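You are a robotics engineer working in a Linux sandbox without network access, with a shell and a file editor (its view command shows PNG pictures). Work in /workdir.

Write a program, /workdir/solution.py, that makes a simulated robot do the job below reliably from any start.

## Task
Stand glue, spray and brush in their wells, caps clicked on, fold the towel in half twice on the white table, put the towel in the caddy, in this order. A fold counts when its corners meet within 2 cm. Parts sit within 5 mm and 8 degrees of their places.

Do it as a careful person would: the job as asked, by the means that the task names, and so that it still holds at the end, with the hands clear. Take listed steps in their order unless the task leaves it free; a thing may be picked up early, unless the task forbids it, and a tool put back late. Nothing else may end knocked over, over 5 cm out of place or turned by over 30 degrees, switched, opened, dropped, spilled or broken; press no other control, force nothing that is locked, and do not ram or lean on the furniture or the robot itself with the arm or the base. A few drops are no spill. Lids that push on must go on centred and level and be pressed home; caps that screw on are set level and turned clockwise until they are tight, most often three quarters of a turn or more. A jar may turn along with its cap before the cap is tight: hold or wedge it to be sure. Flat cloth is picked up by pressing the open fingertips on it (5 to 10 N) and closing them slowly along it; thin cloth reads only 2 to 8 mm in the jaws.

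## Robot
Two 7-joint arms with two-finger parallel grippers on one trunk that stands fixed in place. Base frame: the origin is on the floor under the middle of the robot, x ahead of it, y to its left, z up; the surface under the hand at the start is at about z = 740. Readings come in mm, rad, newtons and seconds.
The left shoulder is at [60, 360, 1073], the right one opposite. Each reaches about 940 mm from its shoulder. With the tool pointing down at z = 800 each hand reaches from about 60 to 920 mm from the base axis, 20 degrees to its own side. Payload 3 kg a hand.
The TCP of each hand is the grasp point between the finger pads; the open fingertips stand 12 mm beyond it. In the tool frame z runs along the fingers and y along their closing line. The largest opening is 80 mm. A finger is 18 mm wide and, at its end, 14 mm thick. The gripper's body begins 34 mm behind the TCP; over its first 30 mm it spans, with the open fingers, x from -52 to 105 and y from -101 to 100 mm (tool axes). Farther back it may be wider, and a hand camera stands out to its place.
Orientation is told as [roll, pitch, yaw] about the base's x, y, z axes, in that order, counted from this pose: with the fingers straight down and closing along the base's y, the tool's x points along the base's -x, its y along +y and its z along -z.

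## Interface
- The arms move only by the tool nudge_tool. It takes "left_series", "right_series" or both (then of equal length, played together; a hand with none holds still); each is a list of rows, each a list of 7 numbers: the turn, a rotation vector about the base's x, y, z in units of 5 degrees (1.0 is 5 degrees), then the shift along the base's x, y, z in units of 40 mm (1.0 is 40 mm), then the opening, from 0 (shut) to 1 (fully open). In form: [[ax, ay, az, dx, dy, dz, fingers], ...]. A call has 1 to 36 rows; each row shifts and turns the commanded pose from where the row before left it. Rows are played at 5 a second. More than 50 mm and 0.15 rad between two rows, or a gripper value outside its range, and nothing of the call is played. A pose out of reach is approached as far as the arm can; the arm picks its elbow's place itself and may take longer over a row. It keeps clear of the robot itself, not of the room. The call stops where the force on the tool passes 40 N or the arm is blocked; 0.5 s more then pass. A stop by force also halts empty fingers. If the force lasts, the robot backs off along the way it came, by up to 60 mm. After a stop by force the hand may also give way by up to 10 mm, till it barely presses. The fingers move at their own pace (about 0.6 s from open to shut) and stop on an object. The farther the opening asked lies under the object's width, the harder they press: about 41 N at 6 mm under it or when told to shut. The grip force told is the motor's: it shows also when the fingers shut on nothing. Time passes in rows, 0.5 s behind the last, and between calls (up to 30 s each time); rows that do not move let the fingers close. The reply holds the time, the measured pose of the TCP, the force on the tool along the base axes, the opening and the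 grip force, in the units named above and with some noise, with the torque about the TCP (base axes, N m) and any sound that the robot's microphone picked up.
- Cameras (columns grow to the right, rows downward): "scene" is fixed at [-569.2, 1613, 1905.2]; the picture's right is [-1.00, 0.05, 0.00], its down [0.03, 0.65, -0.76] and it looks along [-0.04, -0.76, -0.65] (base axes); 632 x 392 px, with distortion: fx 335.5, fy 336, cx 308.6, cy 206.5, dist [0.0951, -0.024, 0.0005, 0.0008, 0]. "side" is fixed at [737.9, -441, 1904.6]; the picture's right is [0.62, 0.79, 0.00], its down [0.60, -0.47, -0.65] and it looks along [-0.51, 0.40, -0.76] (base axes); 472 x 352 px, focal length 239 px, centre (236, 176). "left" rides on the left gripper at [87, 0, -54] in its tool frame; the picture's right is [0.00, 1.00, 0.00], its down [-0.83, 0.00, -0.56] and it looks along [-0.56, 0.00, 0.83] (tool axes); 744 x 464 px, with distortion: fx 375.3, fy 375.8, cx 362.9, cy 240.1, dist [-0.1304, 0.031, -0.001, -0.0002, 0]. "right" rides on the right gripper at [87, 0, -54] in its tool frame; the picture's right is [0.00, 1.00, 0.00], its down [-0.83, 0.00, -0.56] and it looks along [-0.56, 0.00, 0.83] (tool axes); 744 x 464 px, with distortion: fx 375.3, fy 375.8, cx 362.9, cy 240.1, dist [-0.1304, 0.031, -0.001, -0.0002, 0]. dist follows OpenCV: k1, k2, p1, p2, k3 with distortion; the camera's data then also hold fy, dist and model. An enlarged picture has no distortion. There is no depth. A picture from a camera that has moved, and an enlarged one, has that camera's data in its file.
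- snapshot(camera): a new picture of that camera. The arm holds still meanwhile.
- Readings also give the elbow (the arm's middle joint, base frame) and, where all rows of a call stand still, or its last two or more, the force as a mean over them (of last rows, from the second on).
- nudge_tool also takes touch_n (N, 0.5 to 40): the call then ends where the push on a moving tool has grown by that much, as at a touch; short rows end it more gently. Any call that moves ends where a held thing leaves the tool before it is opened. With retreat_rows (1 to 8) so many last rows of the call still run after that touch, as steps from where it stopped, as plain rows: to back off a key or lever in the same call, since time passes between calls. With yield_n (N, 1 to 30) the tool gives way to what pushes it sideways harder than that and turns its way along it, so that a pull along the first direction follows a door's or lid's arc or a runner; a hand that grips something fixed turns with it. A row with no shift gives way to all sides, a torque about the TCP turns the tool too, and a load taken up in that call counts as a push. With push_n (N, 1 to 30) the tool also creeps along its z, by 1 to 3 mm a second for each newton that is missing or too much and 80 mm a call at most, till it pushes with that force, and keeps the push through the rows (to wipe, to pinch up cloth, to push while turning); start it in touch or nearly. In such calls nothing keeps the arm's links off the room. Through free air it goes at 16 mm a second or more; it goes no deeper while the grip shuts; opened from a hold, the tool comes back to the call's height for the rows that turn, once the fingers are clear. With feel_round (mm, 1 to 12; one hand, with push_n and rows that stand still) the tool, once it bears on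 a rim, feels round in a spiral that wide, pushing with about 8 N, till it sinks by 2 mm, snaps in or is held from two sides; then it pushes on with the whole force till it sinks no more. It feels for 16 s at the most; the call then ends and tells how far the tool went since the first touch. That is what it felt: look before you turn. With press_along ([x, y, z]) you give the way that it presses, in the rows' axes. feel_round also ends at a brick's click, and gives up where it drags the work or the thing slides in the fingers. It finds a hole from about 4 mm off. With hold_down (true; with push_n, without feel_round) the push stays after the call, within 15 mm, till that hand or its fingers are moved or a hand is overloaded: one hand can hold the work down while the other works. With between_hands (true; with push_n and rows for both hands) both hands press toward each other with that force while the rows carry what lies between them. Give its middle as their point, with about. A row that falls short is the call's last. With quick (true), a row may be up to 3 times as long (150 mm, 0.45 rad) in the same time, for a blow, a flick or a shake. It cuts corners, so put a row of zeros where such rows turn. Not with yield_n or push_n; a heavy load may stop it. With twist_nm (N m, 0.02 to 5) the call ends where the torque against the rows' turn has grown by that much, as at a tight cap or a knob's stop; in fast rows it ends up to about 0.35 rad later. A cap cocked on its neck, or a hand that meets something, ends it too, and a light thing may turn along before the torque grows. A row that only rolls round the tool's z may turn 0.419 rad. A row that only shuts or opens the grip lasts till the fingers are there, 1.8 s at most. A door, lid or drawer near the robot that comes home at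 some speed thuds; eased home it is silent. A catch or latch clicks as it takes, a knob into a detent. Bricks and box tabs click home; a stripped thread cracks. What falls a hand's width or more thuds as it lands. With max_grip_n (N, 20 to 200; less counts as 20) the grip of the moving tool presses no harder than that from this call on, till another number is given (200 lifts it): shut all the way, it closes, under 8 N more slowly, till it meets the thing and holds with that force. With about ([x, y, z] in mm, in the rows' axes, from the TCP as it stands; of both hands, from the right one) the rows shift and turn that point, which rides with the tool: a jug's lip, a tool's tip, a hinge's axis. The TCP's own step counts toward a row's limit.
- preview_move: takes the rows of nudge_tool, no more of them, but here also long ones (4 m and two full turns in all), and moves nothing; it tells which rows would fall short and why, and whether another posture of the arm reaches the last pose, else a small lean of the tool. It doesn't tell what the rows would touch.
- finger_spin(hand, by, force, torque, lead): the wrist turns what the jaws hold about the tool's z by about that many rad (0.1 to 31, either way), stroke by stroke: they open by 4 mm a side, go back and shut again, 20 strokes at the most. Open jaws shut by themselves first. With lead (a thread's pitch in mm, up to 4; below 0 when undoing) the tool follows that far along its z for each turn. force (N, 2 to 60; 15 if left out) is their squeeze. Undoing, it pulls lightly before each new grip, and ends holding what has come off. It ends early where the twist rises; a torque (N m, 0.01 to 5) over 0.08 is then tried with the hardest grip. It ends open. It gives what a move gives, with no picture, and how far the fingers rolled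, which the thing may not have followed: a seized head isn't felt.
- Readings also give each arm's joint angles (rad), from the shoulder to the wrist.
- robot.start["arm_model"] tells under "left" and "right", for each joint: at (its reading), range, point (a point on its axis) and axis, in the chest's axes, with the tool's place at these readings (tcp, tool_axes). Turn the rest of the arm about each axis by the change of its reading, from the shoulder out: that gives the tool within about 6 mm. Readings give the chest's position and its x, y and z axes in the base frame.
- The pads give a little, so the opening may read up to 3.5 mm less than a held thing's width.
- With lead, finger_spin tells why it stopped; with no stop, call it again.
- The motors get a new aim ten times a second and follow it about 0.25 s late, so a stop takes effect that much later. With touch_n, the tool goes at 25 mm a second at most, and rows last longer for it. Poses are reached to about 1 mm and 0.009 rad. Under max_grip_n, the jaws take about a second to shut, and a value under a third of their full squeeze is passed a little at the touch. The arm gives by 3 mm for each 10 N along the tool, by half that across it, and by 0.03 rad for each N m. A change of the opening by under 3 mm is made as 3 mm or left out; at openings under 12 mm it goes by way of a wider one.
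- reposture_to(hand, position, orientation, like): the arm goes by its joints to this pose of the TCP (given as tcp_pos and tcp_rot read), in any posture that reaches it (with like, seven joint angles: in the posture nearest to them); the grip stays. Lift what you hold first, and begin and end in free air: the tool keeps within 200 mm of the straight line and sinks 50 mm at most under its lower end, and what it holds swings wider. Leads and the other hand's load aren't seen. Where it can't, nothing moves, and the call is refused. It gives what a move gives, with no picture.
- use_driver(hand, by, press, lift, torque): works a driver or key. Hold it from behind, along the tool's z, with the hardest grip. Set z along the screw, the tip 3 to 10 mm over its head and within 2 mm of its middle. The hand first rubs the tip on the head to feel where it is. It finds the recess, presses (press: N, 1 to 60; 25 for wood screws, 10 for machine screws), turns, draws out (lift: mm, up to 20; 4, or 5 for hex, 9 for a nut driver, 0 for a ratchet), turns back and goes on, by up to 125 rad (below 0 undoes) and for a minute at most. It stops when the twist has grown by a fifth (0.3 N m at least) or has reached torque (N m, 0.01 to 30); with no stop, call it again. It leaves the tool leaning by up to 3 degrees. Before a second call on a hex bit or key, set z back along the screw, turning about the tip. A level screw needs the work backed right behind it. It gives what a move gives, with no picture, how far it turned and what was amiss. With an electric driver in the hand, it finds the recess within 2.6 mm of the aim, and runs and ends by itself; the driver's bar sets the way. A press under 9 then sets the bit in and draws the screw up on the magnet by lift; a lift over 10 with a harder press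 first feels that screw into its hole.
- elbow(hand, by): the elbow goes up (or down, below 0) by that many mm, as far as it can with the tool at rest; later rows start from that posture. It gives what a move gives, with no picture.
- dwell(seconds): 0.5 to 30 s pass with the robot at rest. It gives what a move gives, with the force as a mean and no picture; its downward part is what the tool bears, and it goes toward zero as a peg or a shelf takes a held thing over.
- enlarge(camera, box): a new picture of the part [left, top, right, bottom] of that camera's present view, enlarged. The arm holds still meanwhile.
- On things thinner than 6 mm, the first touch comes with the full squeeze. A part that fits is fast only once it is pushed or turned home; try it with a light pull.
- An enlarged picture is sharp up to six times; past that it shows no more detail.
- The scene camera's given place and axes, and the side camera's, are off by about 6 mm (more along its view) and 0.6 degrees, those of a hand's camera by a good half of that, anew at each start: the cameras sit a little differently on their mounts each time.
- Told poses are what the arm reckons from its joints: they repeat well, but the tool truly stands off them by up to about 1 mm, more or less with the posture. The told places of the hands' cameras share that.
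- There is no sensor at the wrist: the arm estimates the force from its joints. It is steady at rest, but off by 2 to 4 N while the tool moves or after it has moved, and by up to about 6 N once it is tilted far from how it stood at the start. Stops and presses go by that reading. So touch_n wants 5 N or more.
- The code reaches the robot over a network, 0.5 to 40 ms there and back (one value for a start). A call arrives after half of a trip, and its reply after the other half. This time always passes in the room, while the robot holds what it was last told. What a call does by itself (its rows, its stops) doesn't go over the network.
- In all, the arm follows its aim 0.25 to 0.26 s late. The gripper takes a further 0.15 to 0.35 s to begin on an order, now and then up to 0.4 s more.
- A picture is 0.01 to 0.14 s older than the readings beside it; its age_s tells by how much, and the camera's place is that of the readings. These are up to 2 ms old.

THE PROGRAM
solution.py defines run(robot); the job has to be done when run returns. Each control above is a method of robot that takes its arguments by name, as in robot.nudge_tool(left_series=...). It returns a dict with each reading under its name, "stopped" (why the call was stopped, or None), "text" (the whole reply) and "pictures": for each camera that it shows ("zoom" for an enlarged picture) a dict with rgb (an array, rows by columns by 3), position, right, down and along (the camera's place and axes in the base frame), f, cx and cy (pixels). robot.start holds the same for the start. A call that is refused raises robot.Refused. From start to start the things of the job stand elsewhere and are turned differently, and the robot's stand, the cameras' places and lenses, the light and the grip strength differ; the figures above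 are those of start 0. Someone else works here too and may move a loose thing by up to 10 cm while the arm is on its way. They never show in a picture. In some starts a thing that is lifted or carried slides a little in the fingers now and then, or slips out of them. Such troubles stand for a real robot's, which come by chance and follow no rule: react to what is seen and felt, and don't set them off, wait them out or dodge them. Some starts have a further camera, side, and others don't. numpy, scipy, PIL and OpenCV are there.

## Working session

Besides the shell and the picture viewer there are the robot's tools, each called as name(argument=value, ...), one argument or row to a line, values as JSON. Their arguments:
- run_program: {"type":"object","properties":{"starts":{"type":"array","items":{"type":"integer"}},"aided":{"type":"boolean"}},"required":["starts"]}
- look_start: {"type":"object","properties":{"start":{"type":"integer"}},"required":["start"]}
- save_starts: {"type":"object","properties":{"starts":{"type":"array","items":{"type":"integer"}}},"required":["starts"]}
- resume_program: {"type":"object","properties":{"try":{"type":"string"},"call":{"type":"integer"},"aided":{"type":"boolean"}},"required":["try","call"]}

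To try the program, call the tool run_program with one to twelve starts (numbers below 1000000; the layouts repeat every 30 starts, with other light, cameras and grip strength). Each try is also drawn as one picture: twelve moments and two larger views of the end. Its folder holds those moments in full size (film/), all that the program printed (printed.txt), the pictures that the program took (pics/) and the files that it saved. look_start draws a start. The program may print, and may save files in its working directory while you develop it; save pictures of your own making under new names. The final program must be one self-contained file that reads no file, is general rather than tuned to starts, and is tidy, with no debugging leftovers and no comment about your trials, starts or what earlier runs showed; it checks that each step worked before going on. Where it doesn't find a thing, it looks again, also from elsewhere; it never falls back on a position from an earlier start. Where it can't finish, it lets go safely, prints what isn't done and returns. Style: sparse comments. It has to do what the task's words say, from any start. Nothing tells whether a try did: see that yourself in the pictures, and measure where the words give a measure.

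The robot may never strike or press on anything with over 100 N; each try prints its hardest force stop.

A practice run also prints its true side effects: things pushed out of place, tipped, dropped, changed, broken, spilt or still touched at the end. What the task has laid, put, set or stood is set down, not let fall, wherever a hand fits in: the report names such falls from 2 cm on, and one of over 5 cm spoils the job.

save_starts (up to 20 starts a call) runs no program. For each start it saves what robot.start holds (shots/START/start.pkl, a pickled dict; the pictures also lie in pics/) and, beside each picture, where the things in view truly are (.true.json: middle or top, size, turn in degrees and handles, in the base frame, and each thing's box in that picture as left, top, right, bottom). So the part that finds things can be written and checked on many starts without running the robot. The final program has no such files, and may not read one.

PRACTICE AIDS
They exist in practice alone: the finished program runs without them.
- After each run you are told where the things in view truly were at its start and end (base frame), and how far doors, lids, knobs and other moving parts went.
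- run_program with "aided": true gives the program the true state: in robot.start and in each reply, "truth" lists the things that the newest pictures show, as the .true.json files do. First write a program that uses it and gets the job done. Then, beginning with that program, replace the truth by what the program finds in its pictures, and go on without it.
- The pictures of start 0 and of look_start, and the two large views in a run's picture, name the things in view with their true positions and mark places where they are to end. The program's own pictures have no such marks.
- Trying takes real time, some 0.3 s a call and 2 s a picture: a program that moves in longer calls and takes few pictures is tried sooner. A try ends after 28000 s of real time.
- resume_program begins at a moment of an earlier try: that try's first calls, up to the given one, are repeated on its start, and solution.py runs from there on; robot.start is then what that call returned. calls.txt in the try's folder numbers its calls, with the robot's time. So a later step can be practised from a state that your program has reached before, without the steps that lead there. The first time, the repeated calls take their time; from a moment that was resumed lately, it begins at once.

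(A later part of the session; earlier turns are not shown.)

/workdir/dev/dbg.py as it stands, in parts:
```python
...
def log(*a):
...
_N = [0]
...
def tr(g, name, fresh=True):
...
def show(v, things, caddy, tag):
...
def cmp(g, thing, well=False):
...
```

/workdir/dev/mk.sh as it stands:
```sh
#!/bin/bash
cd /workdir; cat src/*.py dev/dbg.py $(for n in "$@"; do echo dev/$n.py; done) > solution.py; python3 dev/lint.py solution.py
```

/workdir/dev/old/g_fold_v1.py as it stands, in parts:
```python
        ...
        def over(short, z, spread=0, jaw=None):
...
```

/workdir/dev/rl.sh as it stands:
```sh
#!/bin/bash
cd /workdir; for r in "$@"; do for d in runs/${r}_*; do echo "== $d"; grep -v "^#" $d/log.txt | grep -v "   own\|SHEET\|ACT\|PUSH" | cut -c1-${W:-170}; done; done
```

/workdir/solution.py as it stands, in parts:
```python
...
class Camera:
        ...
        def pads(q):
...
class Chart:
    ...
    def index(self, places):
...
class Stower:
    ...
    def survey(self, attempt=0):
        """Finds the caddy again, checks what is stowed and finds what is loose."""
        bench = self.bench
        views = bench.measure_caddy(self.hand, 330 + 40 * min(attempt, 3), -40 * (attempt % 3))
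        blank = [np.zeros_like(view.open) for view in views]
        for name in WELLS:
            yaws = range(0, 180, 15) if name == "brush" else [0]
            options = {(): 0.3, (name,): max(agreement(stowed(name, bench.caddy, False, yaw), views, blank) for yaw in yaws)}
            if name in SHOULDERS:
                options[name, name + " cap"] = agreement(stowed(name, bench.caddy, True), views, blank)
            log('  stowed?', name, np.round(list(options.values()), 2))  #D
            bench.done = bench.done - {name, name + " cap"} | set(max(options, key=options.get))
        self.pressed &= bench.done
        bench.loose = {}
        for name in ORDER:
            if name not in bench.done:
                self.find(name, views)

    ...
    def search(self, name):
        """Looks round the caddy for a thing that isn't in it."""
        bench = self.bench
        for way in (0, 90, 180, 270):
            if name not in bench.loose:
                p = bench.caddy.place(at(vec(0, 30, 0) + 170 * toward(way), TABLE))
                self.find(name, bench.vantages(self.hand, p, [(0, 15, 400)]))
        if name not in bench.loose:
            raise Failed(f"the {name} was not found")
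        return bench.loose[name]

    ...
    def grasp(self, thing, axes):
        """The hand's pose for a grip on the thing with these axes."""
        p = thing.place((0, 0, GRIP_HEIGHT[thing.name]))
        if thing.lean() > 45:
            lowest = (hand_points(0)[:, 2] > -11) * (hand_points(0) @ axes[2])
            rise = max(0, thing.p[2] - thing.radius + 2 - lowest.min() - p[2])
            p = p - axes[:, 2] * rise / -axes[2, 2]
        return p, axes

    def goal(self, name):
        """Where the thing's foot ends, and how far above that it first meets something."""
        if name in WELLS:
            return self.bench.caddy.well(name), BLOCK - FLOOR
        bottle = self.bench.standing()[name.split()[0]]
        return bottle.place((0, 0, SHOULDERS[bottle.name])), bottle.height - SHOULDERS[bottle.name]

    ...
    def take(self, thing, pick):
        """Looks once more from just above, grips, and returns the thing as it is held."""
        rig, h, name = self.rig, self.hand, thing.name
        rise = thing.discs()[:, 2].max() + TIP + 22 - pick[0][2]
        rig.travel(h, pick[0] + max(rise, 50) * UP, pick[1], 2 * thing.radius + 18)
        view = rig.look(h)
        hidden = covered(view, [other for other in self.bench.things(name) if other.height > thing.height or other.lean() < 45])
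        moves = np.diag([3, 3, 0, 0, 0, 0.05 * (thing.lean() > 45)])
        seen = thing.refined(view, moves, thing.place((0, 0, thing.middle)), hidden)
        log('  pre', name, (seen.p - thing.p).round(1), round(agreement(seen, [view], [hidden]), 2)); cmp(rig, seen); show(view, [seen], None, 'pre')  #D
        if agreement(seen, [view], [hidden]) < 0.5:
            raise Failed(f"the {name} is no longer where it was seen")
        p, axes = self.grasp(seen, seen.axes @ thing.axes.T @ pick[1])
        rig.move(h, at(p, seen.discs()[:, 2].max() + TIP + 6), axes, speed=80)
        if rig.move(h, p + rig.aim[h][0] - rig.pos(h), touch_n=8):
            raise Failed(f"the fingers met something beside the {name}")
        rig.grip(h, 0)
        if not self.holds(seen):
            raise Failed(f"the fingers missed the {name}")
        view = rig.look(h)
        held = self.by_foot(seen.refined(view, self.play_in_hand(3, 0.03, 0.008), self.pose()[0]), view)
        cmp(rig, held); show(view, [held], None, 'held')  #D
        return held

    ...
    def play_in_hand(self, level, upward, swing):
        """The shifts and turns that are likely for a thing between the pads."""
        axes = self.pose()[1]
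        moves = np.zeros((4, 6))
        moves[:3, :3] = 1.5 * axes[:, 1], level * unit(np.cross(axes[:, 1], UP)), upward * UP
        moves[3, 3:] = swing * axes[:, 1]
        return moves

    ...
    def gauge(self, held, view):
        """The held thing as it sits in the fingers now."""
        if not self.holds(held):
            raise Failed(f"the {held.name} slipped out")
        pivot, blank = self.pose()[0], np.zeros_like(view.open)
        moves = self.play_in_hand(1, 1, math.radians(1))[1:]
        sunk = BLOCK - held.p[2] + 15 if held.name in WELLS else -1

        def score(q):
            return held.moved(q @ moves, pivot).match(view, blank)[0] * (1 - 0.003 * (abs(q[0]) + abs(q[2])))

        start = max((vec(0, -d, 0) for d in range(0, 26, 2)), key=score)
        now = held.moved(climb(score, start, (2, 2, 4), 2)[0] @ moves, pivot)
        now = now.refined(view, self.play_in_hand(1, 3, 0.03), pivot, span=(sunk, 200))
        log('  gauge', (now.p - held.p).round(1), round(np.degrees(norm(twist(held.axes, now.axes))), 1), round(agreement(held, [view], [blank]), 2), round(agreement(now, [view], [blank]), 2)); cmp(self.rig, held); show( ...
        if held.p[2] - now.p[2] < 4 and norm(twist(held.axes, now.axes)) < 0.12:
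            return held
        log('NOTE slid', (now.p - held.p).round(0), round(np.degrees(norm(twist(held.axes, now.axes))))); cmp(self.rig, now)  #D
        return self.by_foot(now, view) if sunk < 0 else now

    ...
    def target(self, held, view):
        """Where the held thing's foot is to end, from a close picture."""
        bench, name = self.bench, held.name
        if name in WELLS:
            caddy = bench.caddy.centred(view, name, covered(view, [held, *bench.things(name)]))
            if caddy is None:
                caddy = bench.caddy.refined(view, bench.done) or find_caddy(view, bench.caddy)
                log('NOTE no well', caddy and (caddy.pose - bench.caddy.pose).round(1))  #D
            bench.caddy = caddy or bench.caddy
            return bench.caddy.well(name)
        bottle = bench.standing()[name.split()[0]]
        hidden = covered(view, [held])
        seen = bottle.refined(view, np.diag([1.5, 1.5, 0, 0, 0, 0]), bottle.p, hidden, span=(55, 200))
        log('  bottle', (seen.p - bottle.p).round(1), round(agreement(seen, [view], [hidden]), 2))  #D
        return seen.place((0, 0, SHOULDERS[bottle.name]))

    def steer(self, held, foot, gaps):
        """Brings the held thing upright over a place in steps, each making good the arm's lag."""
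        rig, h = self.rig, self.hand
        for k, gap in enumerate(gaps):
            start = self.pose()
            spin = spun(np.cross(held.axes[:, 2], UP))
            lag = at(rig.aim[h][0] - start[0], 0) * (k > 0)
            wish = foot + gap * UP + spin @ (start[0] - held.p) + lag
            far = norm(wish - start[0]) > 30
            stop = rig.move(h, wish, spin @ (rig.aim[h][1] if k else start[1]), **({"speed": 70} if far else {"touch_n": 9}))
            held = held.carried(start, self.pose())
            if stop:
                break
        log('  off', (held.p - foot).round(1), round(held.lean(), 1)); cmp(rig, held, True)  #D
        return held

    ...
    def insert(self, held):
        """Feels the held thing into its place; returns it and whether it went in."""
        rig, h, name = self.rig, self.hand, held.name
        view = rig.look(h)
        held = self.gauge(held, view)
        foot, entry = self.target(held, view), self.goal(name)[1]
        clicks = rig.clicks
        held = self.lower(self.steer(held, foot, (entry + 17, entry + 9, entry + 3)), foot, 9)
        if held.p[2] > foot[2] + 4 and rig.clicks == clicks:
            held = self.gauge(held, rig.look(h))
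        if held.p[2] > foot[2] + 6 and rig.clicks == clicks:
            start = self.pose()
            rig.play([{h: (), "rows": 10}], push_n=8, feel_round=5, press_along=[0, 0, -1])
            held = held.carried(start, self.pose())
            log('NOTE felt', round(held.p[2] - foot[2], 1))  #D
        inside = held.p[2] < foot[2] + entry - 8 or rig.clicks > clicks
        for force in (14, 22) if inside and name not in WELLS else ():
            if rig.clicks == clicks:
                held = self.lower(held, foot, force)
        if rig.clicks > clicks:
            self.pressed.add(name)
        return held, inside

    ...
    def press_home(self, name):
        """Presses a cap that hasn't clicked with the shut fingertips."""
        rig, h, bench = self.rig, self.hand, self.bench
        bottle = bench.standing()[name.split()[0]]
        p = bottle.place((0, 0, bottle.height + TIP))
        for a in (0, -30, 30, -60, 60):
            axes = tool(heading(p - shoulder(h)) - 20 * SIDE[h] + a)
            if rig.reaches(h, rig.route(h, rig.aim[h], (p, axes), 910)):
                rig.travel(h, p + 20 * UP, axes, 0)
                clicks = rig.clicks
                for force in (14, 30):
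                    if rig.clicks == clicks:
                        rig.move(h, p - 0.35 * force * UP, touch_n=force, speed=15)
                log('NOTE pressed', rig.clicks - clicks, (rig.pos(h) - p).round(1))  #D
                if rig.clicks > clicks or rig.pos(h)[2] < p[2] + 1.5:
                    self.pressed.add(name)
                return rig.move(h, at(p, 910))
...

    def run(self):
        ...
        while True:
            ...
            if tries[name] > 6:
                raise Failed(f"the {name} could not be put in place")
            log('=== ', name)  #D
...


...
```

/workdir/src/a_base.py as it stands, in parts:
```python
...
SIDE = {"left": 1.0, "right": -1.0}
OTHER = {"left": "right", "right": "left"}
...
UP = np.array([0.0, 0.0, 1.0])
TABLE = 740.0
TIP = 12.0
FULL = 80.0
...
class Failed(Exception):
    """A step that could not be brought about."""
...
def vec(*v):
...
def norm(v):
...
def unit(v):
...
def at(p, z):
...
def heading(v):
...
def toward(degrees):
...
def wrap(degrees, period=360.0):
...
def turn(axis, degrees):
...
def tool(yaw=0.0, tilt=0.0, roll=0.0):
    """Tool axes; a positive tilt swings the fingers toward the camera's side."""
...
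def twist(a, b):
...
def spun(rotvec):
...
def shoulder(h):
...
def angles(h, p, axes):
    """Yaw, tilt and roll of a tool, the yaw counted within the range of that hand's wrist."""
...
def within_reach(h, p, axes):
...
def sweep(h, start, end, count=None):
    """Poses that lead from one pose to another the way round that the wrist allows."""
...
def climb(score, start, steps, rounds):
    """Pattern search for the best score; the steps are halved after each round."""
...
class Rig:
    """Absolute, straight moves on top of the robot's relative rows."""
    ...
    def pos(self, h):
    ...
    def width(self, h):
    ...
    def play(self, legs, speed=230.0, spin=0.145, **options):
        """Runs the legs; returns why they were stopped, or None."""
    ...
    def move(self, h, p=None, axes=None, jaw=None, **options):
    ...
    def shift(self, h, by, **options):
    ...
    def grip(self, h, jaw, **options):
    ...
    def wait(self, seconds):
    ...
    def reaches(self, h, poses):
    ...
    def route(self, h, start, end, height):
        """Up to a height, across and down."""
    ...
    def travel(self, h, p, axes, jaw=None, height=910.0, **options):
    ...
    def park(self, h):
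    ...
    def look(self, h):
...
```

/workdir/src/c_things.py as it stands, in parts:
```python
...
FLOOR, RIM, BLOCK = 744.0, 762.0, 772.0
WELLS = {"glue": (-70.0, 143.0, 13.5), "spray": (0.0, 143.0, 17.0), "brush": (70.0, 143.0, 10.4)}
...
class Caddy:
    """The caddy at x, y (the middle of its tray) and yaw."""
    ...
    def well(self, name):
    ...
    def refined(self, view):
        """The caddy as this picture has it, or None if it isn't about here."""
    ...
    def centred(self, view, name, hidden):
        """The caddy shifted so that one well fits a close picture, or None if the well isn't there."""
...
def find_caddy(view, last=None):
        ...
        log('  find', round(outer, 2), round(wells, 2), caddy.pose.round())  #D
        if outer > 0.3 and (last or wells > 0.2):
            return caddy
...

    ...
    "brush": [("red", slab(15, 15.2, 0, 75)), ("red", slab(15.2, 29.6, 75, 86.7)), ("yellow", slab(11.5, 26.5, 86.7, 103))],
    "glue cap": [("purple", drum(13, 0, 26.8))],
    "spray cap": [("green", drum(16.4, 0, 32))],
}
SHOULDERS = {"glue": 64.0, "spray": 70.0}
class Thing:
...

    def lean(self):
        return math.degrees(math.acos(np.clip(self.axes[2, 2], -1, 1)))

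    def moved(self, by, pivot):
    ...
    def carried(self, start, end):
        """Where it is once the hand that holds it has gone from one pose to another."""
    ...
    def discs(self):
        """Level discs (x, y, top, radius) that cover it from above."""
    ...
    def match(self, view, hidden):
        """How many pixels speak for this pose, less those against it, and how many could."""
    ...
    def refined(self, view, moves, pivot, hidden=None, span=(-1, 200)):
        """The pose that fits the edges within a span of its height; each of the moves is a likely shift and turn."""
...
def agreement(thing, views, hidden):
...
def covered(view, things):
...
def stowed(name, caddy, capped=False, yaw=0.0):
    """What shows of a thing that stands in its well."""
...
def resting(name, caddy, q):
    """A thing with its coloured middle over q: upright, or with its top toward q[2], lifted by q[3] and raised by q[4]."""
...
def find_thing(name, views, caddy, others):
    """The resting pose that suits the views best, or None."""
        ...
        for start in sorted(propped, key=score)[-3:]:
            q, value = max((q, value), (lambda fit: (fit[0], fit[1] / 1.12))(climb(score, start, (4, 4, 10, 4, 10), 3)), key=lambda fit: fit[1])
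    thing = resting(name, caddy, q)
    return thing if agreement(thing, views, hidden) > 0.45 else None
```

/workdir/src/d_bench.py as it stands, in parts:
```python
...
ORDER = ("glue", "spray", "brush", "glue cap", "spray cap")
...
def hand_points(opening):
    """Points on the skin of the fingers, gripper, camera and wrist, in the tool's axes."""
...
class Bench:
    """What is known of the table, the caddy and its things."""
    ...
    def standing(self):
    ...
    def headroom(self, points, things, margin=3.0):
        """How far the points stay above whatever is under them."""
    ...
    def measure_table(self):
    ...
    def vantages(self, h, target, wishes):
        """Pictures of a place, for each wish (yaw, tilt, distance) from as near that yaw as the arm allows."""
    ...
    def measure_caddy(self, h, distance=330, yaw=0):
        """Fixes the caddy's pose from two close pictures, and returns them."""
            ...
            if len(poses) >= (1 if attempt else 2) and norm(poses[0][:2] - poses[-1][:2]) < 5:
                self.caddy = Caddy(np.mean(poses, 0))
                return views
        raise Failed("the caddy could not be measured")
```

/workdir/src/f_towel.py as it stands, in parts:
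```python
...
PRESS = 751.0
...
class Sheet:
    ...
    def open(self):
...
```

```bash
cd /workdir; cp src/e_stow.py /tmp/e_stow_old.py; cat > src/e_stow.py <<'EOF'


# ---------------------------------------------------------------- glue, spray, brush and caps

GRIP_HEIGHT = {"glue": 55.0, "spray": 66.0, "brush": 62.0, "glue cap": 21.0, "spray cap": 26.0}


def grasp(thing, axes, shallow=0.0):
    """The hand's pose for a grip on the thing with these axes."""
    along = GRIP_HEIGHT[thing.name]
    p = thing.place((0, 0, along if thing.lean() < 135 else thing.height - along))
    if 45 < thing.lean() < 135:
        tips = hand_points(0)[hand_points(0)[:, 2] > -11]
        shallow += max(0, 2 - thing.radius - (tips @ axes[2]).min())
    return p + shallow * axes[:, 2] / axes[2, 2], axes


def easy_yaw(h, p):
    return heading(p - shoulder(h)) - 20 * SIDE[h]


def strain(h, p, axes):
    """How awkward a pose is for the wrist."""
    yaw, tilt, _ = angles(h, p, axes)
    if tilt < 40:
        return abs(yaw - easy_yaw(h, p)) / 60
    aside = abs(wrap(yaw - heading(p - shoulder(h))))
    return abs(aside - 70) / 30 + 10 * (aside > 125)


class Stower:
    def __init__(self, bench):
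        self.bench, self.rig, self.hand = bench, bench.rig, "left"
        self.pressed, self.hold = set(), None

    @property
    def held(self):
        thing, pose = self.hold
        return thing.carried(pose, self.pose())

    @held.setter
    def held(self, thing):
        self.hold = thing, self.pose()

    def pose(self):
        return self.rig.pose(self.hand)

    def use(self, h):
        if h != self.hand:
            self.rig.park(self.hand)
            self.hand = h

    # ------------------------------------------------------------ looking

    def survey(self, attempt=0):
        """Finds the caddy again, checks what is stowed and finds what is loose."""
        bench = self.bench
        views = bench.measure_caddy(self.hand, 330 + 40 * min(attempt, 3), -40 * (attempt % 3))
        blank = [np.zeros_like(view.open) for view in views]
        for name in WELLS:
            yaws = range(0, 180, 15) if name == "brush" else [0]
            options = {(): 0.45, (name,): max(agreement(stowed(name, bench.caddy, False, yaw), views, blank) for yaw in yaws)}
            if name in SHOULDERS:
                options[name, name + " cap"] = agreement(stowed(name, bench.caddy, True), views, blank)
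            log('  stowed?', name, np.round(list(options.values()), 2))  #D
            bench.done = bench.done - {name, name + " cap"} | set(max(options, key=options.get))
        self.pressed &= bench.done
        bench.loose = {}
        for name in ORDER:
            if name not in bench.done:
                self.find(name, views)

    def find(self, name, views):
        thing = find_thing(name, views, self.bench.caddy, self.bench.things(name))
        if thing:
            self.bench.loose[name] = thing
        log('  found', name, thing and (thing.centre().round(1), round(thing.lean()), round(heading(thing.axes[:, 2]))))  #D

    def search(self, name):
        """Looks round the caddy for a thing that isn't in it, and again from nearer where it has fallen over."""
        bench = self.bench
        for radius, way in itertools.product((170, 380), (0, 90, 180, 270)):
            if name not in bench.loose:
                p = bench.caddy.place(at(vec(0, 30, 0) + radius * toward(way), TABLE))
                self.find(name, bench.vantages(self.hand, np.clip(p, (330, -400, 0), (760, 700, TABLE)), [(0, 15, 420)]))
        if name not in bench.loose:
            raise Failed(f"the {name} was not found")
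        thing = bench.loose[name]
        if name != "brush" and thing.lean() > 10 or abs(bench.caddy.local(thing.centre())[:2]).max() > 80:
            self.find(name, bench.vantages(self.hand, thing.centre(), [(40, 0, 250), (-60, 0, 250)]))
        return bench.loose[name]

    # ------------------------------------------------------------ planning

    def goal(self, name):
        """Where the thing's foot ends, and how far above that it first meets something."""
        if name in WELLS:
            return self.bench.caddy.well(name), BLOCK - FLOOR
        bottle = self.bench.standing()[name.split()[0]]
        return bottle.place((0, 0, SHOULDERS[bottle.name])), bottle.height - SHOULDERS[bottle.name]

    def grips(self, thing, h):
        """Poses in which the fingers get round the thing, each with a cost."""
        lean, top = thing.lean(), heading(thing.axes[:, 2])
        if abs(lean - 90) > 78:
            wishes = [(0, easy_yaw(h, thing.p) + a, -15 * (lean > 90)) for a in range(-105, 106, 15)]
        else:
            wishes = [(0.3 * abs(tilt + min(lean, 15)), top + 180, tilt) for tilt in (-15, -8, -2, 12)]
            wishes += [(2, top, tilt) for tilt in (0, 15, 30)]
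        things = self.bench.things(thing.name)
        for (cost, yaw, tilt), shallow in itertools.product(wishes, (0, 4, 10) if abs(lean - 90) > 45 else (0, 3)):
            pick = grasp(thing, tool(yaw, tilt), shallow)
            rooms = [self.bench.room(pick, 2 * thing.radius + 18, things, margin) for margin in (2, 9)]
            if rooms[0] > 1 and within_reach(h, at(pick[0], 850), pick[1]):
                yield cost + shallow + 2 * (rooms[1] < 1) + strain(h, *pick), pick

    def options(self, thing, h, lean, centres):
        """Grips, each with a pose of the hand that has the thing at one of the places with that lean; the best first."""
        found = []
        for (cost, pick), centre in itertools.product(self.grips(thing, h), centres):
            axis = -pick[1][:, 1] if thing.lean() > 168 else np.cross(thing.axes[:, 2], UP)
            spin = turn(axis, thing.lean() - lean) if thing.lean() > 12 or lean == 0 else turn(pick[1][:, 1], lean)
            for a in range(0, 360, 15):
                whole = turn(UP, a) @ spin
                place = (centre + whole @ (pick[0] - thing.centre()), whole @ pick[1])
                swing = abs(angles(h, *place)[0] - angles(h, *pick)[0]) / (60 if thing.lean() < 12 else 200)
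                if place[1][2, 0] > -0.4 and strain(h, *place) < 3:
                    found.append((cost + strain(h, *place) + swing, pick, place))
        things = [other for other in self.bench.things(thing.name) if lean or other.name != thing.name.split()[0]]
        for strict in (True, False):
            for _, pick, place in sorted(found, key=lambda option: option[0])[:400]:
                rooms = [self.bench.room(place, 2 * thing.radius + 18, things, margin) for margin in (3, 9)]
                if (rooms[1] > 5) == strict and rooms[0] > 2:
                    yield pick, place

    def direct(self, thing, h):
        if thing.lean() < 135:
            for pick, place in self.options(thing, h, 0, [self.goal(thing.name)[0] + thing.height / 2 * UP]):
                yield pick, place, [self.hover(thing.carried(pick, place), place)]

    def indirect(self, thing, h):
        """Ways to lay it down in the open so that it can be taken to its place from there."""
        bench = self.bench
        lean = 112 if thing.lean() > 135 else 90 if thing.lean() > 45 else 0
        height = thing.height / 2 if lean == 0 else thing.radius + 0.2 * (lean - 90)
        centres = [bench.caddy.place((x, y, FLOOR + height)) for x, y in ((0, -10), (-40, -40), (40, -40), (-40, 30), (40, 30))]
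        for pick, place in itertools.islice(self.options(thing, h, lean, centres), 150):
            laid = thing.carried(pick, place)
            then = resting(thing.name, bench.caddy, (*laid.centre()[:2], heading(laid.axes[:, 2]))[:3 if lean else 2])
            if bench.headroom(laid.skin() + 3 * UP, bench.things(thing.name), 10) > 0 and any(
                    cost < 3 and pose[1][:, 0] @ then.axes[:, 2] > -0.5 for cost, pose in self.grips(then, h)):
                yield pick, place, [(place[0] + 30 * UP, place[1])]

    def plan(self, thing, ways):
        """The first of the ways that an arm can go, or None."""
        rig = self.rig
        for h in (self.hand, OTHER[self.hand]):
            for pick, place, before in itertools.islice(ways(thing, h), 24):
                self.use(h)
                if rig.reaches(h, rig.route(h, rig.aim[h], pick, 910) + rig.route(h, pick, *before, 880) + [place]):
                    log('  plan', ways.__name__, h, angles(h, *pick).round(), angles(h, *place).round())  #D
                    return pick, place
        return None

    def skin(self, thing, pose):
        return np.vstack([pose[0] + hand_points(2 * thing.radius) @ pose[1].T, thing.skin()])

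    def hover(self, thing, pose):
        """From the hand's pose on a thing, a pose in which the camera sees both the thing and its place."""
        foot, entry = self.goal(thing.name)
        p, axes = pose[0] - thing.p + foot + (entry + 26) * UP, pose[1]
        if axes[2, 2] < -0.7:
            return p, axes
        things = self.bench.things(thing.name)
        return max(((p + d * axes[:, 1] - 65 * at(axes[:, 2], 0), axes) for d in (-55, 55)),
                   key=lambda aside: self.bench.headroom(self.skin(thing.carried(pose, aside), aside), things, 15))

    # ------------------------------------------------------------ handling

    def take(self, thing, pick):
        """Looks once more from just above, and grips."""
        rig, h, name = self.rig, self.hand, thing.name
        rise = thing.discs()[:, 2].max() + TIP + 22 - pick[0][2]
        rig.travel(h, pick[0] + max(rise, 50) * UP, pick[1], 2 * thing.radius + 18)
        view = rig.look(h)
        hidden = covered(view, [other for other in self.bench.things(name) if other.height > thing.height or other.lean() < 45])
        seen = thing.refined(view, np.diag([3, 3, 0, 0, 0, 0.05 * (45 < thing.lean() < 135)]), thing.centre(), hidden)
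        log('  pre', name, (seen.p - thing.p).round(1), round(agreement(seen, [view], [hidden]), 2)); cmp(rig, seen); show(view, [seen], None, 'pre')  #D
        if agreement(seen, [view], [hidden]) < 0.5:
            raise Failed(f"the {name} is no longer where it was seen")
        spin = seen.axes @ thing.axes.T
        p, axes = seen.p + spin @ (pick[0] - thing.p), spin @ pick[1]
        rig.move(h, at(p, seen.discs()[:, 2].max() + TIP + 6), axes, speed=80)
        if rig.move(h, p + rig.aim[h][0] - rig.pos(h), touch_n=8) and rig.pos(h)[2] > p[2] + 3:
            raise Failed(f"the fingers met something beside the {name}")
        rig.grip(h, 0)
        self.held = seen
        if not self.holds():
            raise Failed(f"the fingers missed the {name}")
        view = rig.look(h)
        self.held = self.by_foot(seen.refined(view, self.play_in_hand(3, 0.03, 0.008), self.pose()[0]), view)
        cmp(rig, self.held); show(view, [self.held], None, 'held')  #D

    def holds(self):
        return self.hold is not None and -4 < self.rig.width(self.hand) - 2 * self.held.radius < 2.5

    def play_in_hand(self, level, upward, swing):
        """The shifts and turns that are likely for a thing between the pads."""
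        axes = self.pose()[1]
        moves = np.zeros((4, 6))
        moves[:3, :3] = 1.5 * axes[:, 1], level * unit(np.cross(axes[:, 1], UP)), upward * UP
        moves[3, 3:] = swing * axes[:, 1]
        return moves

    def by_foot(self, held, view):
        return held.refined(view, np.c_[held.axes[:, :2].T, np.zeros((2, 3))], held.p, span=(-1, 12))

    def gauge(self, view):
        """Finds out whether the held thing has slid in the fingers."""
        held = self.held
        if not self.holds():
            raise Failed(f"the {held.name} slipped out")
        pivot, blank = self.pose()[0], np.zeros_like(view.open)
        moves = self.play_in_hand(1, 1, math.radians(1))[1:]
        sunk = BLOCK - held.p[2] + 15 if held.name in WELLS else -1

        def score(q):
            return held.moved(q @ moves, pivot).match(view, blank)[0] * (1 - 0.003 * (abs(q[0]) + abs(q[2])))

        start = max((vec(0, -d, 0) for d in range(0, 26, 2)), key=score)
        now = held.moved(climb(score, start, (2, 2, 4), 2)[0] @ moves, pivot)
        now = now.refined(view, self.play_in_hand(1, 3, 0.03), pivot, span=(sunk, 200))
        log('  gauge', (now.p - held.p).round(1), round(np.degrees(norm(twist(held.axes, now.axes))), 1), round(agreement(held, [view], [blank]), 2), round(agreement(now, [view], [blank]), 2)); cmp(self.rig, held); show(view, [held], self.bench.caddy, 'hover')  #D
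        if held.p[2] - now.p[2] > 4 or norm(twist(held.axes, now.axes)) > 0.12:
            log('NOTE slid', (now.p - held.p).round(0), round(np.degrees(norm(twist(held.axes, now.axes))))); cmp(self.rig, now)  #D
            self.held = self.by_foot(now, view) if sunk < 0 else now

    def carry(self, end):
        """Takes the held thing to a pose of the hand, as low as is safe."""
        rig, h, start, held = self.rig, self.hand, self.pose(), self.held
        things = self.bench.things(held.name)
        for height in np.arange(max(start[0][2] + 15, end[0][2]), 960, 10):
            poses = rig.route(h, start, end, height)
            steps = [(a[0] + f * (b[0] - a[0]), spun(f * twist(a[1], b[1])) @ a[1])
                     for a, b in zip(poses, poses[1:]) for f in np.linspace(0, 1, 7) if a[0][2] == b[0][2]]
            room = min((self.bench.headroom(self.skin(held.carried(start, pose), pose), things, 8) for pose in steps), default=99)
            if room > (20 if height < 875 else 8) and rig.reaches(h, poses):
                return rig.travel(h, *end, height=height, speed=130, spin=0.11)
        raise Failed(f"there is no way to carry the {held.name}")

    def target(self, view):
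        """Where the held thing's foot is to end, from a close picture."""
        bench, held = self.bench, self.held
        if held.name in WELLS:
            caddy = bench.caddy.centred(view, held.name, covered(view, [held, *bench.things(held.name)]))
            if caddy is None:
                log('NOTE no well')  #D
                caddy = bench.caddy.refined(view)
            if caddy is None:
                raise Failed("the well is no longer where it was seen")
            bench.caddy = caddy
            return caddy.well(held.name)
        bottle = bench.standing()[held.name.split()[0]]
        hidden = covered(view, [held])
        seen = bottle.refined(view, np.diag([1.5, 1.5, 0, 0, 0, 0]), bottle.p, hidden, span=(55, 200))
        log('  bottle', (seen.p - bottle.p).round(1), round(agreement(seen, [view], [hidden]), 2))  #D
        if agreement(seen, [view], [hidden]) < 0.3:
            raise Failed(f"the {bottle.name} is no longer where it was seen")
        return seen.place((0, 0, SHOULDERS[bottle.name]))

    def steer(self, foot, gaps):
        """Brings the held thing upright over a place in steps, each making good the arm's lag."""
        rig, h = self.rig, self.hand
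        for k, gap in enumerate(gaps):
            (p, axes), held = self.pose(), self.held
            spin = spun(np.cross(held.axes[:, 2], UP))
            wish = foot + gap * UP + spin @ (p - held.p) + at(rig.aim[h][0] - p, 0) * (k > 0)
            if rig.move(h, wish, spin @ (rig.aim[h][1] if k else axes), **({"speed": 70} if norm(wish - p) > 30 else {"touch_n": 9})):
                break
        log('  off', (self.held.p - foot).round(1), round(self.held.lean(), 1)); cmp(rig, self.held, True)  #D

    def lower(self, foot, force):
        self.rig.shift(self.hand, (foot[2] - self.held.p[2] - 0.3 * force) * UP, touch_n=force, speed=20 if force < 10 else 10)
        log('  left', round(self.held.p[2] - foot[2], 1))  #D

    def insert(self):
        """Feels the held thing into its place; returns whether it went in."""
        rig, h, name = self.rig, self.hand, self.held.name
        view = rig.look(h)
        self.gauge(view)
        foot, entry, clicks = self.target(view), self.goal(name)[1], rig.clicks
        self.steer(foot, (entry + 17, entry + 9, entry + 3))
        self.lower(foot, 9)
        if self.held.p[2] > foot[2] + 4 and rig.clicks == clicks:
            self.gauge(rig.look(h))
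        if self.held.p[2] > foot[2] + 6 and rig.clicks == clicks:
            rig.play([{h: (), "rows": 10}], push_n=8, feel_round=5, press_along=[0, 0, -1])
            log('NOTE felt', round(self.held.p[2] - foot[2], 1))  #D
        inside = self.held.p[2] < foot[2] + entry - 8 or rig.clicks > clicks
        for force in (14, 22) if inside and name not in WELLS else ():
            if rig.clicks == clicks:
                self.lower(foot, force)
        if rig.clicks > clicks:
            self.pressed.add(name)
        return inside

    def release(self):
        rig, h, held = self.rig, self.hand, self.held
        rig.play([{h: (None, None, 2 * held.radius + 12), "rows": 3, "slow": True}])
        if held.name == "brush" and held.lean() < 45:
            rig.grip(h, 2 * held.radius + 26)
        self.hold = None
        rig.move(h, at(rig.aim[h][0], 900), speed=100)

    def set_down(self, pose):
        self.carry((pose[0] + 30 * UP, pose[1]))
        self.rig.move(self.hand, pose[0] - 4 * UP, touch_n=7)
        self.release()

    def stow(self, thing, pick, place):
        self.take(thing, pick)
        home = self.pose()
        try:
            for _ in range(3):
                self.carry(self.hover(self.held.carried(self.pose(), place), place))
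                if self.insert():
                    self.bench.done.add(thing.name)
                    return self.release()
                self.rig.shift(self.hand, 25 * UP, speed=60)
        finally:
            if self.holds():
                self.set_down(home)

    def poke(self, p, depth, force, then=(0, 0, 0)):
        """Presses the shut fingertips on a point from above and draws them along; returns where they were stopped."""
        rig, h, p = self.rig, self.hand, p + TIP * UP
        things = [thing for thing in self.bench.things() if np.linalg.norm(thing.discs()[:, :2] - p[:2], axis=1).min() > 12]
        for a, tilt in sorted(itertools.product(range(-120, 121, 20), (0, 20)), key=lambda wish: abs(wish[0]) + 9 * wish[1]):
            axes = tool(easy_yaw(h, p) + a, tilt)
            if all(self.bench.room((q + 2 * UP, axes), 0, things) > 0 for q in (p, p + then)) and rig.reaches(
                    h, rig.route(h, rig.aim[h], (p, axes), 910)):
                rig.travel(h, p + 20 * UP, axes, 0)
                rig.move(h, p - depth * UP, touch_n=force, speed=15)
                stopped = rig.pos(h) - TIP * UP
                rig.play([{h: (rig.aim[h][0] + then,), "speed": 40}, {h: (at(p + then, 910),)}], speed=100)
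                return stopped
        raise Failed("the fingers can't get there")

    def press_home(self, name):
        bottle = self.bench.standing()[name.split()[0]]
        top, clicks = bottle.place((0, 0, bottle.height)), self.rig.clicks
        if self.poke(top, 10, 28)[2] < top[2] + 1.5 or self.rig.clicks > clicks:
            self.pressed.add(name)
        log('NOTE pressed', self.rig.clicks - clicks, name in self.pressed)  #D

    def draw_out(self, thing):
        """Draws a thing that the fingers can't get round away from the caddy's walls."""
        local = self.bench.caddy.local(at(thing.centre(), 0))
        way = unit(self.bench.caddy.axes @ (local - (0, -20, 0))) * (-1 if abs(local[0]) < 110 and -107 < local[1] < 170 else 1)
        log('NOTE draw out', thing.name)  #D
        self.poke(at(thing.centre(), thing.centre()[2] + (thing.radius if abs(thing.lean() - 90) < 45 else thing.height / 2)), 8, 5, 45 * way)

    def advance(self, name):
        """One step toward having a thing in its place."""
        if name in self.bench.done:
            return self.press_home(name)
        thing = self.search(name)
        if plan := self.plan(thing, self.direct):
            self.stow(thing, *plan)
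        elif plan := self.plan(thing, self.indirect):
            self.take(thing, plan[0])
            self.set_down(plan[1])
        else:
            self.draw_out(thing)

    def clear(self):
        """Sets down whatever the hand still holds, and takes the hand up."""
        rig, h = self.rig, self.hand
        if self.holds():
            rig.move(h, at(rig.aim[h][0], PRESS), touch_n=7)
        self.hold = None
        rig.grip(h, min(FULL, rig.width(h) + 20))
        rig.move(h, at(rig.aim[h][0], max(910, rig.aim[h][0][2])), speed=100)

    def run(self):
        bench, tries, name = self.bench, dict.fromkeys(ORDER, 0), ORDER[0]
        self.rig.park(OTHER[self.hand])
        while True:
            self.survey(tries[name] * (name not in bench.done))
            due = [name for name in ORDER if name not in bench.done or name not in {*WELLS, *self.pressed}]
            if not due:
                return
            name = min((name for name in due if name in WELLS or name.split()[0] in bench.done), key=lambda name: tries[name] // 5)
            tries[name] += 1
            if tries[name] > 10:
                raise Failed(f"the {name} could not be put in place")
            log('=== ', name)  #D
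            try:
                self.advance(name)
            except Failed as trouble:
                log('TROUBLE', trouble); tr(self.rig, name)  #D
                self.clear()
EOF
python3 - <<'EOF'
import re
p='/workdir/src/c_things.py'; s=open(p).read()
s=s.replace('''    def lean(self):
''','''    def centre(self):
        return self.place((0, 0, self.height / 2))

    def skin(self):
        return self.place(np.vstack([corners for _, corners in self.parts]))

    def lean(self):
''')
s=s.replace('''            q, value = max((q, value), (lambda fit: (fit[0], fit[1] / 1.12))(climb(score, start, (4, 4, 10, 4, 10), 3)), key=lambda fit: fit[1])
''','''            trial, worth = climb(score, start, (4, 4, 10, 4, 10), 3)
            if worth / 1.12 > value:
                q, value = trial, worth / 1.12
''')
s=s.replace("if outer > 0.3 and","if outer > 0.22 and")
open(p,'w').write(s)
p='/workdir/src/d_bench.py'; s=open(p).read()
s=s.replace('''                self.caddy = Caddy(np.mean(poses, 0))
''','''                self.caddy = Caddy(np.mean(poses, 0))
''')
open(p,'w').write(s)
EOF
bash dev/mk.sh tw2 hf e40b e46
```

```text
NO ATTR held setter 893
```

run_program(
  starts=[2,8,11,14],
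  aided=true,
)

```text
start 2: the program ran to its end; ended at 184 s after 181 calls; force stops 0; side effects: none; picture: runs/085_start2/film.png
truly, at the start (base frame, mm): glue stick middle [455.0, 82.0, 786.0], turned -133.0 degrees; bed spray middle [538.0, 171.0, 792.0], turned -133.0 degrees; nozzle brush middle [412.0, 208.0, 752.0], turned -43.0 degrees; glue cap middle [495.0, 212.0, 757.0], turned -133.0 degrees; spray cap middle [411.0, 123.0, 760.0], turned -133.0 degrees; towel middle [454.0, -276.0, 763.0], its own corners [[396.0, -277.0, 752.0], [459.0, -368.0, 749.0], [410.0, -301.0, 795.0], [470.0, -143.0, 741.0]], 25% lying open; white table top [646.0, -333.0, 740.0], turned -90.0 degrees; caddy top [457.0, 165.0, 744.0], turned -133.0 degrees; caddy middle [479.0, 144.0, 756.0], turned -133.0 degrees; fan carrier middle [636.0, 489.0, 764.0], turned 0.0 degrees; winder leaflet middle [935.0, -443.0, 873.0], turned -90.0 degrees; box leaflet middle [935.0, 7.0, 873.0], turned -90.0 degrees
truly, at the end (base frame, mm): glue stick middle [608.0, 116.0, 786.0], turned -134.0 degrees; bed spray middle [560.0, 66.0, 792.0], turned -104.0 degrees; nozzle brush middle [512.0, 16.0, 795.0], turned 168.0 degrees; glue cap middle [608.0, 116.0, 822.0], turned -120.0 degrees; spray cap middle [560.0, 66.0, 830.0], turned -119.0 degrees; towel middle [454.0, -276.0, 763.0], its own corners [[396.0, -277.0, 752.0], [459.0, -368.0, 749.0], [410.0, -301.0, 795.0], [470.0, -143.0, 741.0]], 25% lying open; white table top [646.0, -333.0, 740.0], turned -90.0 degrees; caddy top [456.0, 165.0, 744.0], turned -134.0 degrees; caddy middle [478.0, 144.0, 756.0], turned -134.0 degrees; folded teal t-shirt middle [461.0, -791.0, 771.0], turned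 -89.0 degrees; folded teal t-shirt middle [470.0, -787.0, 750.0], turned -91.0 degrees; fan carrier middle [636.0, 489.0, 764.0], turned 0.0 degrees
solution.py:990: UserWarning: Gimbal lock detected. Setting third angle to zero since it is not possible to uniquely determine all angles.
  for pick, place in self.options(thing, h, 0, [self.goal(thing.name)[0] + thing.height / 2 * UP]):

start 8: the program ran to its end; ended at 178 s after 180 calls; force stops 0; side effects: none; picture: runs/085_start8/film.png
truly, at the start (base frame, mm): glue stick middle [691.0, 80.0, 786.0], turned 1.0 degrees; bed spray middle [569.0, 79.0, 792.0], turned 1.0 degrees; nozzle brush middle [629.0, -39.0, 752.0], turned 91.0 degrees; glue cap middle [569.0, 19.0, 757.0], turned 1.0 degrees; spray cap middle [691.0, 20.0, 760.0], turned 1.0 degrees; towel middle [586.0, -267.0, 765.0], its own corners [[542.0, -280.0, 743.0], [613.0, -358.0, 742.0], [523.0, -287.0, 752.0], [606.0, -137.0, 741.0]], 20% lying open; white table top [746.0, -283.0, 740.0], turned -90.0 degrees; caddy top [629.0, 24.0, 744.0], turned 1.0 degrees; caddy middle [629.0, 54.0, 756.0], turned 1.0 degrees; fan carrier middle [736.0, 539.0, 764.0], turned 0.0 degrees
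truly, at the end (base frame, mm): glue stick middle [558.0, 167.0, 786.0], turned 7.0 degrees; bed spray middle [628.0, 168.0, 792.0], turned 0.0 degrees; nozzle brush middle [698.0, 169.0, 795.0], turned -180.0 degrees; glue cap middle [558.0, 167.0, 822.0], turned -1.0 degrees; spray cap middle [628.0, 168.0, 830.0], turned 0.0 degrees; towel middle [586.0, -267.0, 765.0], its own corners [[542.0, -280.0, 743.0], [613.0, -358.0, 742.0], [523.0, -287.0, 752.0], [606.0, -137.0, 741.0]], 20% lying open; white table top [746.0, -283.0, 740.0], turned -90.0 degrees; caddy top [629.0, 25.0, 744.0], turned 0.0 degrees; caddy middle [629.0, 55.0, 756.0], turned 0.0 degrees; folded teal t-shirt middle [561.0, -741.0, 771.0], turned -89.0 degrees; folded teal t-shirt middle [570.0, -737.0, 750.0], turned -91.0 degrees
solution.py:990: UserWarning: Gimbal lock detected. Setting third angle to zero since it is not possible to uniquely determine all angles.
  for pick, place in self.options(thing, h, 0, [self.goal(thing.name)[0] + thing.height / 2 * UP]):

start 11: the program ran to its end; ended at 184 s after 180 calls; force stops 0; side effects: none; picture: runs/085_start11/film.png
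truly, at the start (base frame, mm): glue stick middle [541.0, 218.0, 786.0], turned -14.0 degrees; bed spray middle [423.0, 247.0, 792.0], turned -14.0 degrees; nozzle brush middle [452.0, 118.0, 752.0], turned 76.0 degrees; spray cap middle [527.0, 160.0, 760.0], turned -14.0 degrees; towel middle [515.0, -121.0, 764.0], its own corners [[472.0, -137.0, 741.0], [511.0, -221.0, 761.0], [498.0, -126.0, 786.0], [546.0, -33.0, 741.0]], 22% lying open; white table top [696.0, -133.0, 740.0], turned -90.0 degrees; caddy top [468.0, 179.0, 744.0], turned -14.0 degrees; caddy middle [475.0, 208.0, 756.0], turned -14.0 degrees; winder leaflet middle [985.0, -243.0, 873.0], turned -90.0 degrees
truly, at the end (base frame, mm): glue stick middle [433.0, 335.0, 786.0], turned -28.0 degrees; bed spray middle [502.0, 319.0, 792.0], turned -13.0 degrees; nozzle brush middle [571.0, 302.0, 795.0], turned -165.0 degrees; glue cap middle [433.0, 335.0, 822.0], turned 2.0 degrees; spray cap middle [502.0, 319.0, 830.0], turned 1.0 degrees; towel middle [515.0, -121.0, 764.0], its own corners [[472.0, -137.0, 741.0], [511.0, -221.0, 761.0], [498.0, -126.0, 786.0], [546.0, -33.0, 741.0]], 22% lying open; white table top [696.0, -133.0, 740.0], turned -90.0 degrees; caddy top [469.0, 180.0, 744.0], turned -13.0 degrees; caddy middle [476.0, 209.0, 756.0], turned -13.0 degrees; folded teal t-shirt middle [511.0, -591.0, 771.0], turned -89.0 degrees; folded teal t-shirt middle [520.0, -587.0, 750.0], turned -91.0 degrees
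solution.py:990: UserWarning: Gimbal lock detected. Setting third angle to zero since it is not possible to uniquely determine all angles.
  for pick, place in self.options(thing, h, 0, [self.goal(thing.name)[0] + thing.height / 2 * UP]):

start 14: the program ran to its end; ended at 202 s after 213 calls; force stops 0; side effects: none; picture: runs/085_start14/film.png
truly, at the start (base frame, mm): glue stick middle [600.0, 228.0, 786.0], turned 69.0 degrees; bed spray middle [556.0, 114.0, 792.0], turned 69.0 degrees; nozzle brush middle [688.0, 127.0, 752.0], turned 159.0 degrees; glue cap middle [612.0, 93.0, 757.0], turned 69.0 degrees; spray cap middle [656.0, 206.0, 760.0], turned 69.0 degrees; towel middle [466.0, -280.0, 767.0], its own corners [[411.0, -286.0, 742.0], [461.0, -381.0, 743.0], [428.0, -291.0, 805.0], [494.0, -153.0, 741.0]], 22% lying open; white table top [646.0, -233.0, 740.0], turned -90.0 degrees; caddy top [629.0, 150.0, 744.0], turned 69.0 degrees; caddy middle [601.0, 161.0, 756.0], turned 69.0 degrees; winder leaflet middle [935.0, -343.0, 873.0], turned -90.0 degrees; fan carrier middle [636.0, 589.0, 764.0], turned 0.0 degrees; box leaflet middle [935.0, 107.0, 873.0], turned -90.0 degrees
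truly, at the end (base frame, mm): glue stick middle [470.0, 137.0, 786.0], turned 69.0 degrees; bed spray middle [496.0, 202.0, 792.0], turned 69.0 degrees; nozzle brush middle [522.0, 267.0, 795.0], turned -35.0 degrees; glue cap middle [470.0, 137.0, 822.0], turned 62.0 degrees; spray cap middle [496.0, 202.0, 830.0], turned 69.0 degrees; towel middle [466.0, -280.0, 767.0], its own corners [[411.0, -286.0, 742.0], [461.0, -381.0, 743.0], [428.0, -291.0, 805.0], [494.0, -153.0, 741.0]], 22% lying open; white table top [646.0, -233.0, 740.0], turned -90.0 degrees; caddy top [629.0, 150.0, 744.0], turned 69.0 degrees; caddy middle [601.0, 161.0, 756.0], turned 69.0 degrees; folded teal t-shirt middle [461.0, -691.0, 771.0], turned -89.0 degrees; folded teal t-shirt middle [470.0, -687.0, 750.0], turned -91.0 degrees; box leaflet middle [935.0, 107.0, 873.0], turned -90.0 degrees; fan carrier middle [636.0, 589.0, 764.0], turned 0.0 degrees
solution.py:990: UserWarning: Gimbal lock detected. Setting third angle to zero since it is not possible to uniquely determine all angles.
  for pick, place in self.options(thing, h, 0, [self.goal(thing.name)[0] + thing.height / 2 * UP]):
```

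```bash
cd /workdir; bash dev/rl.sh 085 | grep "==\|TROUBLE\|NOTE\|stowed?\|plan\|TRUE\|CRASH" | cut -c1-150 | awk '/stowed\?/{printf "%s %s%s%s ", $2, $4,$5,$6; next} {print}' | head -90
```

```text
== runs/085_start11
glue 0.45-1.-1.01] spray 0.45-0.94-1.01] brush 0.45-1.] ===  glue
  plan direct left [-36.   0.   0.] [-51.   0.   0.]
glue 0.450.57-0.71] spray 0.45-0.93-1.01] brush 0.45-1.] ===  spray
  plan direct left [-37.   0.   0.] [-37.   0.   0.]
glue 0.450.61-0.67] spray 0.450.63-0.59] brush 0.45-1.] ===  brush
  plan direct left [-195.  -15.    0.] [-75.  75.  -0.]
NOTE felt 2.6
glue 0.450.61-0.66] spray 0.450.62-0.59] brush 0.73] ===  glue cap
  plan direct left [-46.   0.   0.] [-31.   0.   0.]
NOTE slid [-1.  1. -8.] 1
glue 0.45-0.930.76] spray 0.450.64-0.58] brush 0.74] ===  spray cap
  plan direct left [-43.   0.   0.] [-28.   0.   0.]
glue 0.45-0.920.76] spray 0.45-0.760.75] brush 0.74] == runs/085_start14
glue 0.45-1.05-1.01] spray 0.45-1.29-1.02] brush 0.45-1.] ===  glue
  plan direct left [-49.   0.   0.] [-49.   0.   0.]
glue 0.450.73-0.45] spray 0.45-1.28-1.02] brush 0.45-1.] ===  spray
  plan direct left [-61.   0.   0.] [-61.   0.   0.]
glue 0.450.73-0.45] spray 0.450.74-0.57] brush 0.45-1.] ===  brush
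  plan direct left [-110.  -15.    0.] [55. 75.  0.]
glue 0.450.72-0.46] spray 0.450.73-0.6 brush 0.57] ===  glue cap
  plan direct left [-61.   0.   0.] [-61.   0.   0.]
TROUBLE the left hand was stopped on its way: stopped in row 4 (left hand): the held thing left the tool; the commanded pose is now the measured one
   TRUE glue cap [616.0, 94.0, 757.0] tilt 0 yaw 62.0 | caddy [629.0, 150.0, 744.0] 69.0
glue 0.450.62-0.46] spray 0.450.54-0.58] brush 0.61] ===  glue cap
  plan direct left [-46.   0.   0.] [-46.   0.   0.]
glue 0.45-0.590.81] spray 0.450.72-0.64] brush 0.59] ===  spray cap
  plan direct left [-80.   0.   0.] [-80.   0.   0.]
glue 0.45-0.70.77] spray 0.45-0.960.84] brush 0.57] == runs/085_start2
glue 0.45-0.46-1. spray 0.45-0.39-1. brush 0.45-1.] ===  glue
  plan direct left [-70.   0.   0.] [-70.   0.   0.]
glue 0.450.54-0.51] spray 0.45-0.38-1. brush 0.45-1.] ===  spray
  plan direct left [-41.   0.   0.] [-11.   0.   0.]
glue 0.450.54-0.52] spray 0.450.54-0.56] brush 0.45-1.] ===  brush
  plan direct left [ 47. -15.  -0.] [-103.   75.   -0.]
NOTE felt 1.2
glue 0.450.55-0.51] spray 0.450.52-0.57] brush 0.78] ===  glue cap
  plan direct left [-84.   0.   0.] [-69.   0.   0.]
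glue 0.45-0.250.61] spray 0.450.51-0.57] brush 0.77] ===  spray cap
  plan direct left [-99.   0.   0.] [-84.   0.   0.]
glue 0.45-0.270.62] spray 0.45-0.360.54] brush 0.78] == runs/085_start8
glue 0.45-1.2-1.01] spray 0.45-1.06-1.01] brush 0.45-1.] ===  glue
  plan direct left [-44.   0.   0.] [-44.   0.   0.]
glue 0.450.59-0.63] spray 0.45-1.07-1.01] brush 0.45-1.] ===  spray
  plan direct left [-49.   0.   0.] [-49.   0.   0.]
glue 0.450.62-0.57] spray 0.450.67-0.59] brush 0.45-1.] ===  brush
  plan direct left [-180.  -15.    0.] [-90.  75.  -0.]
glue 0.450.61-0.62] spray 0.450.68-0.58] brush 0.61] ===  glue cap
  plan direct left [-39.   0.   0.] [-39.   0.   0.]
NOTE felt 0.4
glue 0.45-0.890.83] spray 0.450.67-0.59] brush 0.64] ===  spray cap
  plan direct left [-33.   0.   0.] [-33.   0.   0.]
glue 0.45-0.890.82] spray 0.45-0.780.8 brush 0.64] 
```

```bash
cd /workdir; python3 - <<'EOF'
p='/workdir/src/e_stow.py'; s=open(p).read()
s=s.replace('''            options = {(): 0.45, (name,)''','''            options = {(): 0.15 if name in bench.done else 0.48,
                       (name,)''').replace('''(name,): max(agreement(stowed''','''(name,): max(agreement(stowed''')
s=s.replace('''                swing = abs(angles(h, *place)[0] - angles(h, *pick)[0]) / (60 if thing.lean() < 12 else 200)
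                if place[1][2, 0] > -0.4 and strain(h, *place) < 3:
''','''                if place[1][2, 0] > -0.4 and place[1][2, 2] < -0.02 and strain(h, *place) < 3:
                    swing = abs(angles(h, *place)[0] - angles(h, *pick)[0]) / (60 if thing.lean() < 12 else 200)
''')
open(p,'w').write(s)
EOF
cat > dev/e47.py <<'EOF'
_carry = Stower.carry
DROP = {}
def carry(self, end):
    n = self.held.name; rng = DROP['rng']
    if n not in DROP:
        DROP[n] = rng.random() < DROP['p'].get(n, 0.7)
        if DROP[n]:
            a = self.pose(); f = rng.uniform(0.2, 1.0); h = self.hand
            b = sweep(h, a, end, 20)[int(f * 19)]
            _carry(self, (at(b[0], end[0][2]), b[1]))
            self.rig.play([{h: (self.rig.aim[h][0] + unit(at(end[0] - a[0], 0)) * 30, None, self.rig.width(h) + 10)}], speed=50)
            self.rig.wait(1); log('NOTE dropped', n, round(f, 2), 'call', _N[0]); raise Failed('dropped')
    return _carry(self, end)
Stower.carry = carry
def main(robot):
    DROP.update(rng=np.random.default_rng(int(abs(robot.start['left_tcp_pos'][0]) * 10)), p={'glue': .4, 'spray': .4, 'brush': .5, 'glue cap': 1, 'spray cap': 1})
    g = Rig(robot); b = Bench(g)
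    g.travel('left', vec(430, 280, 1000), tool(-90), FULL, height=930); g.look('left')
    b.measure_table(); Stower(b).run(); log('STOWED at call', _N[0], g.read['time'])
EOF
cat > dev/sl.sh <<'EOF'
#!/bin/bash
cd /workdir; for d in runs/${1}_start${2}*; do echo "== $d"; grep -v "^#" $d/log.txt | grep "===\|TROUBLE\|NOTE\|plan\|TRUE\|CRASH\|STOWED\|found" | awk '/found/{f[$2 $3 ~ /cap/ ? $2 "cap" : $2]=$0; all[++n]=$0; next} /===/{k=$2 " " $3; for(i=1;i<=n;i++) if(index(all[i], "found " $2 ($3?" cap":" (")) ) print all[i]; n=0; next} {print}' | sed 's/array//; s/the commanded.*//' | cut -c1-${W:-130}; done
EOF
bash dev/mk.sh tw2 hf e40b e47
```

```text
NO ATTR held setter 893
```

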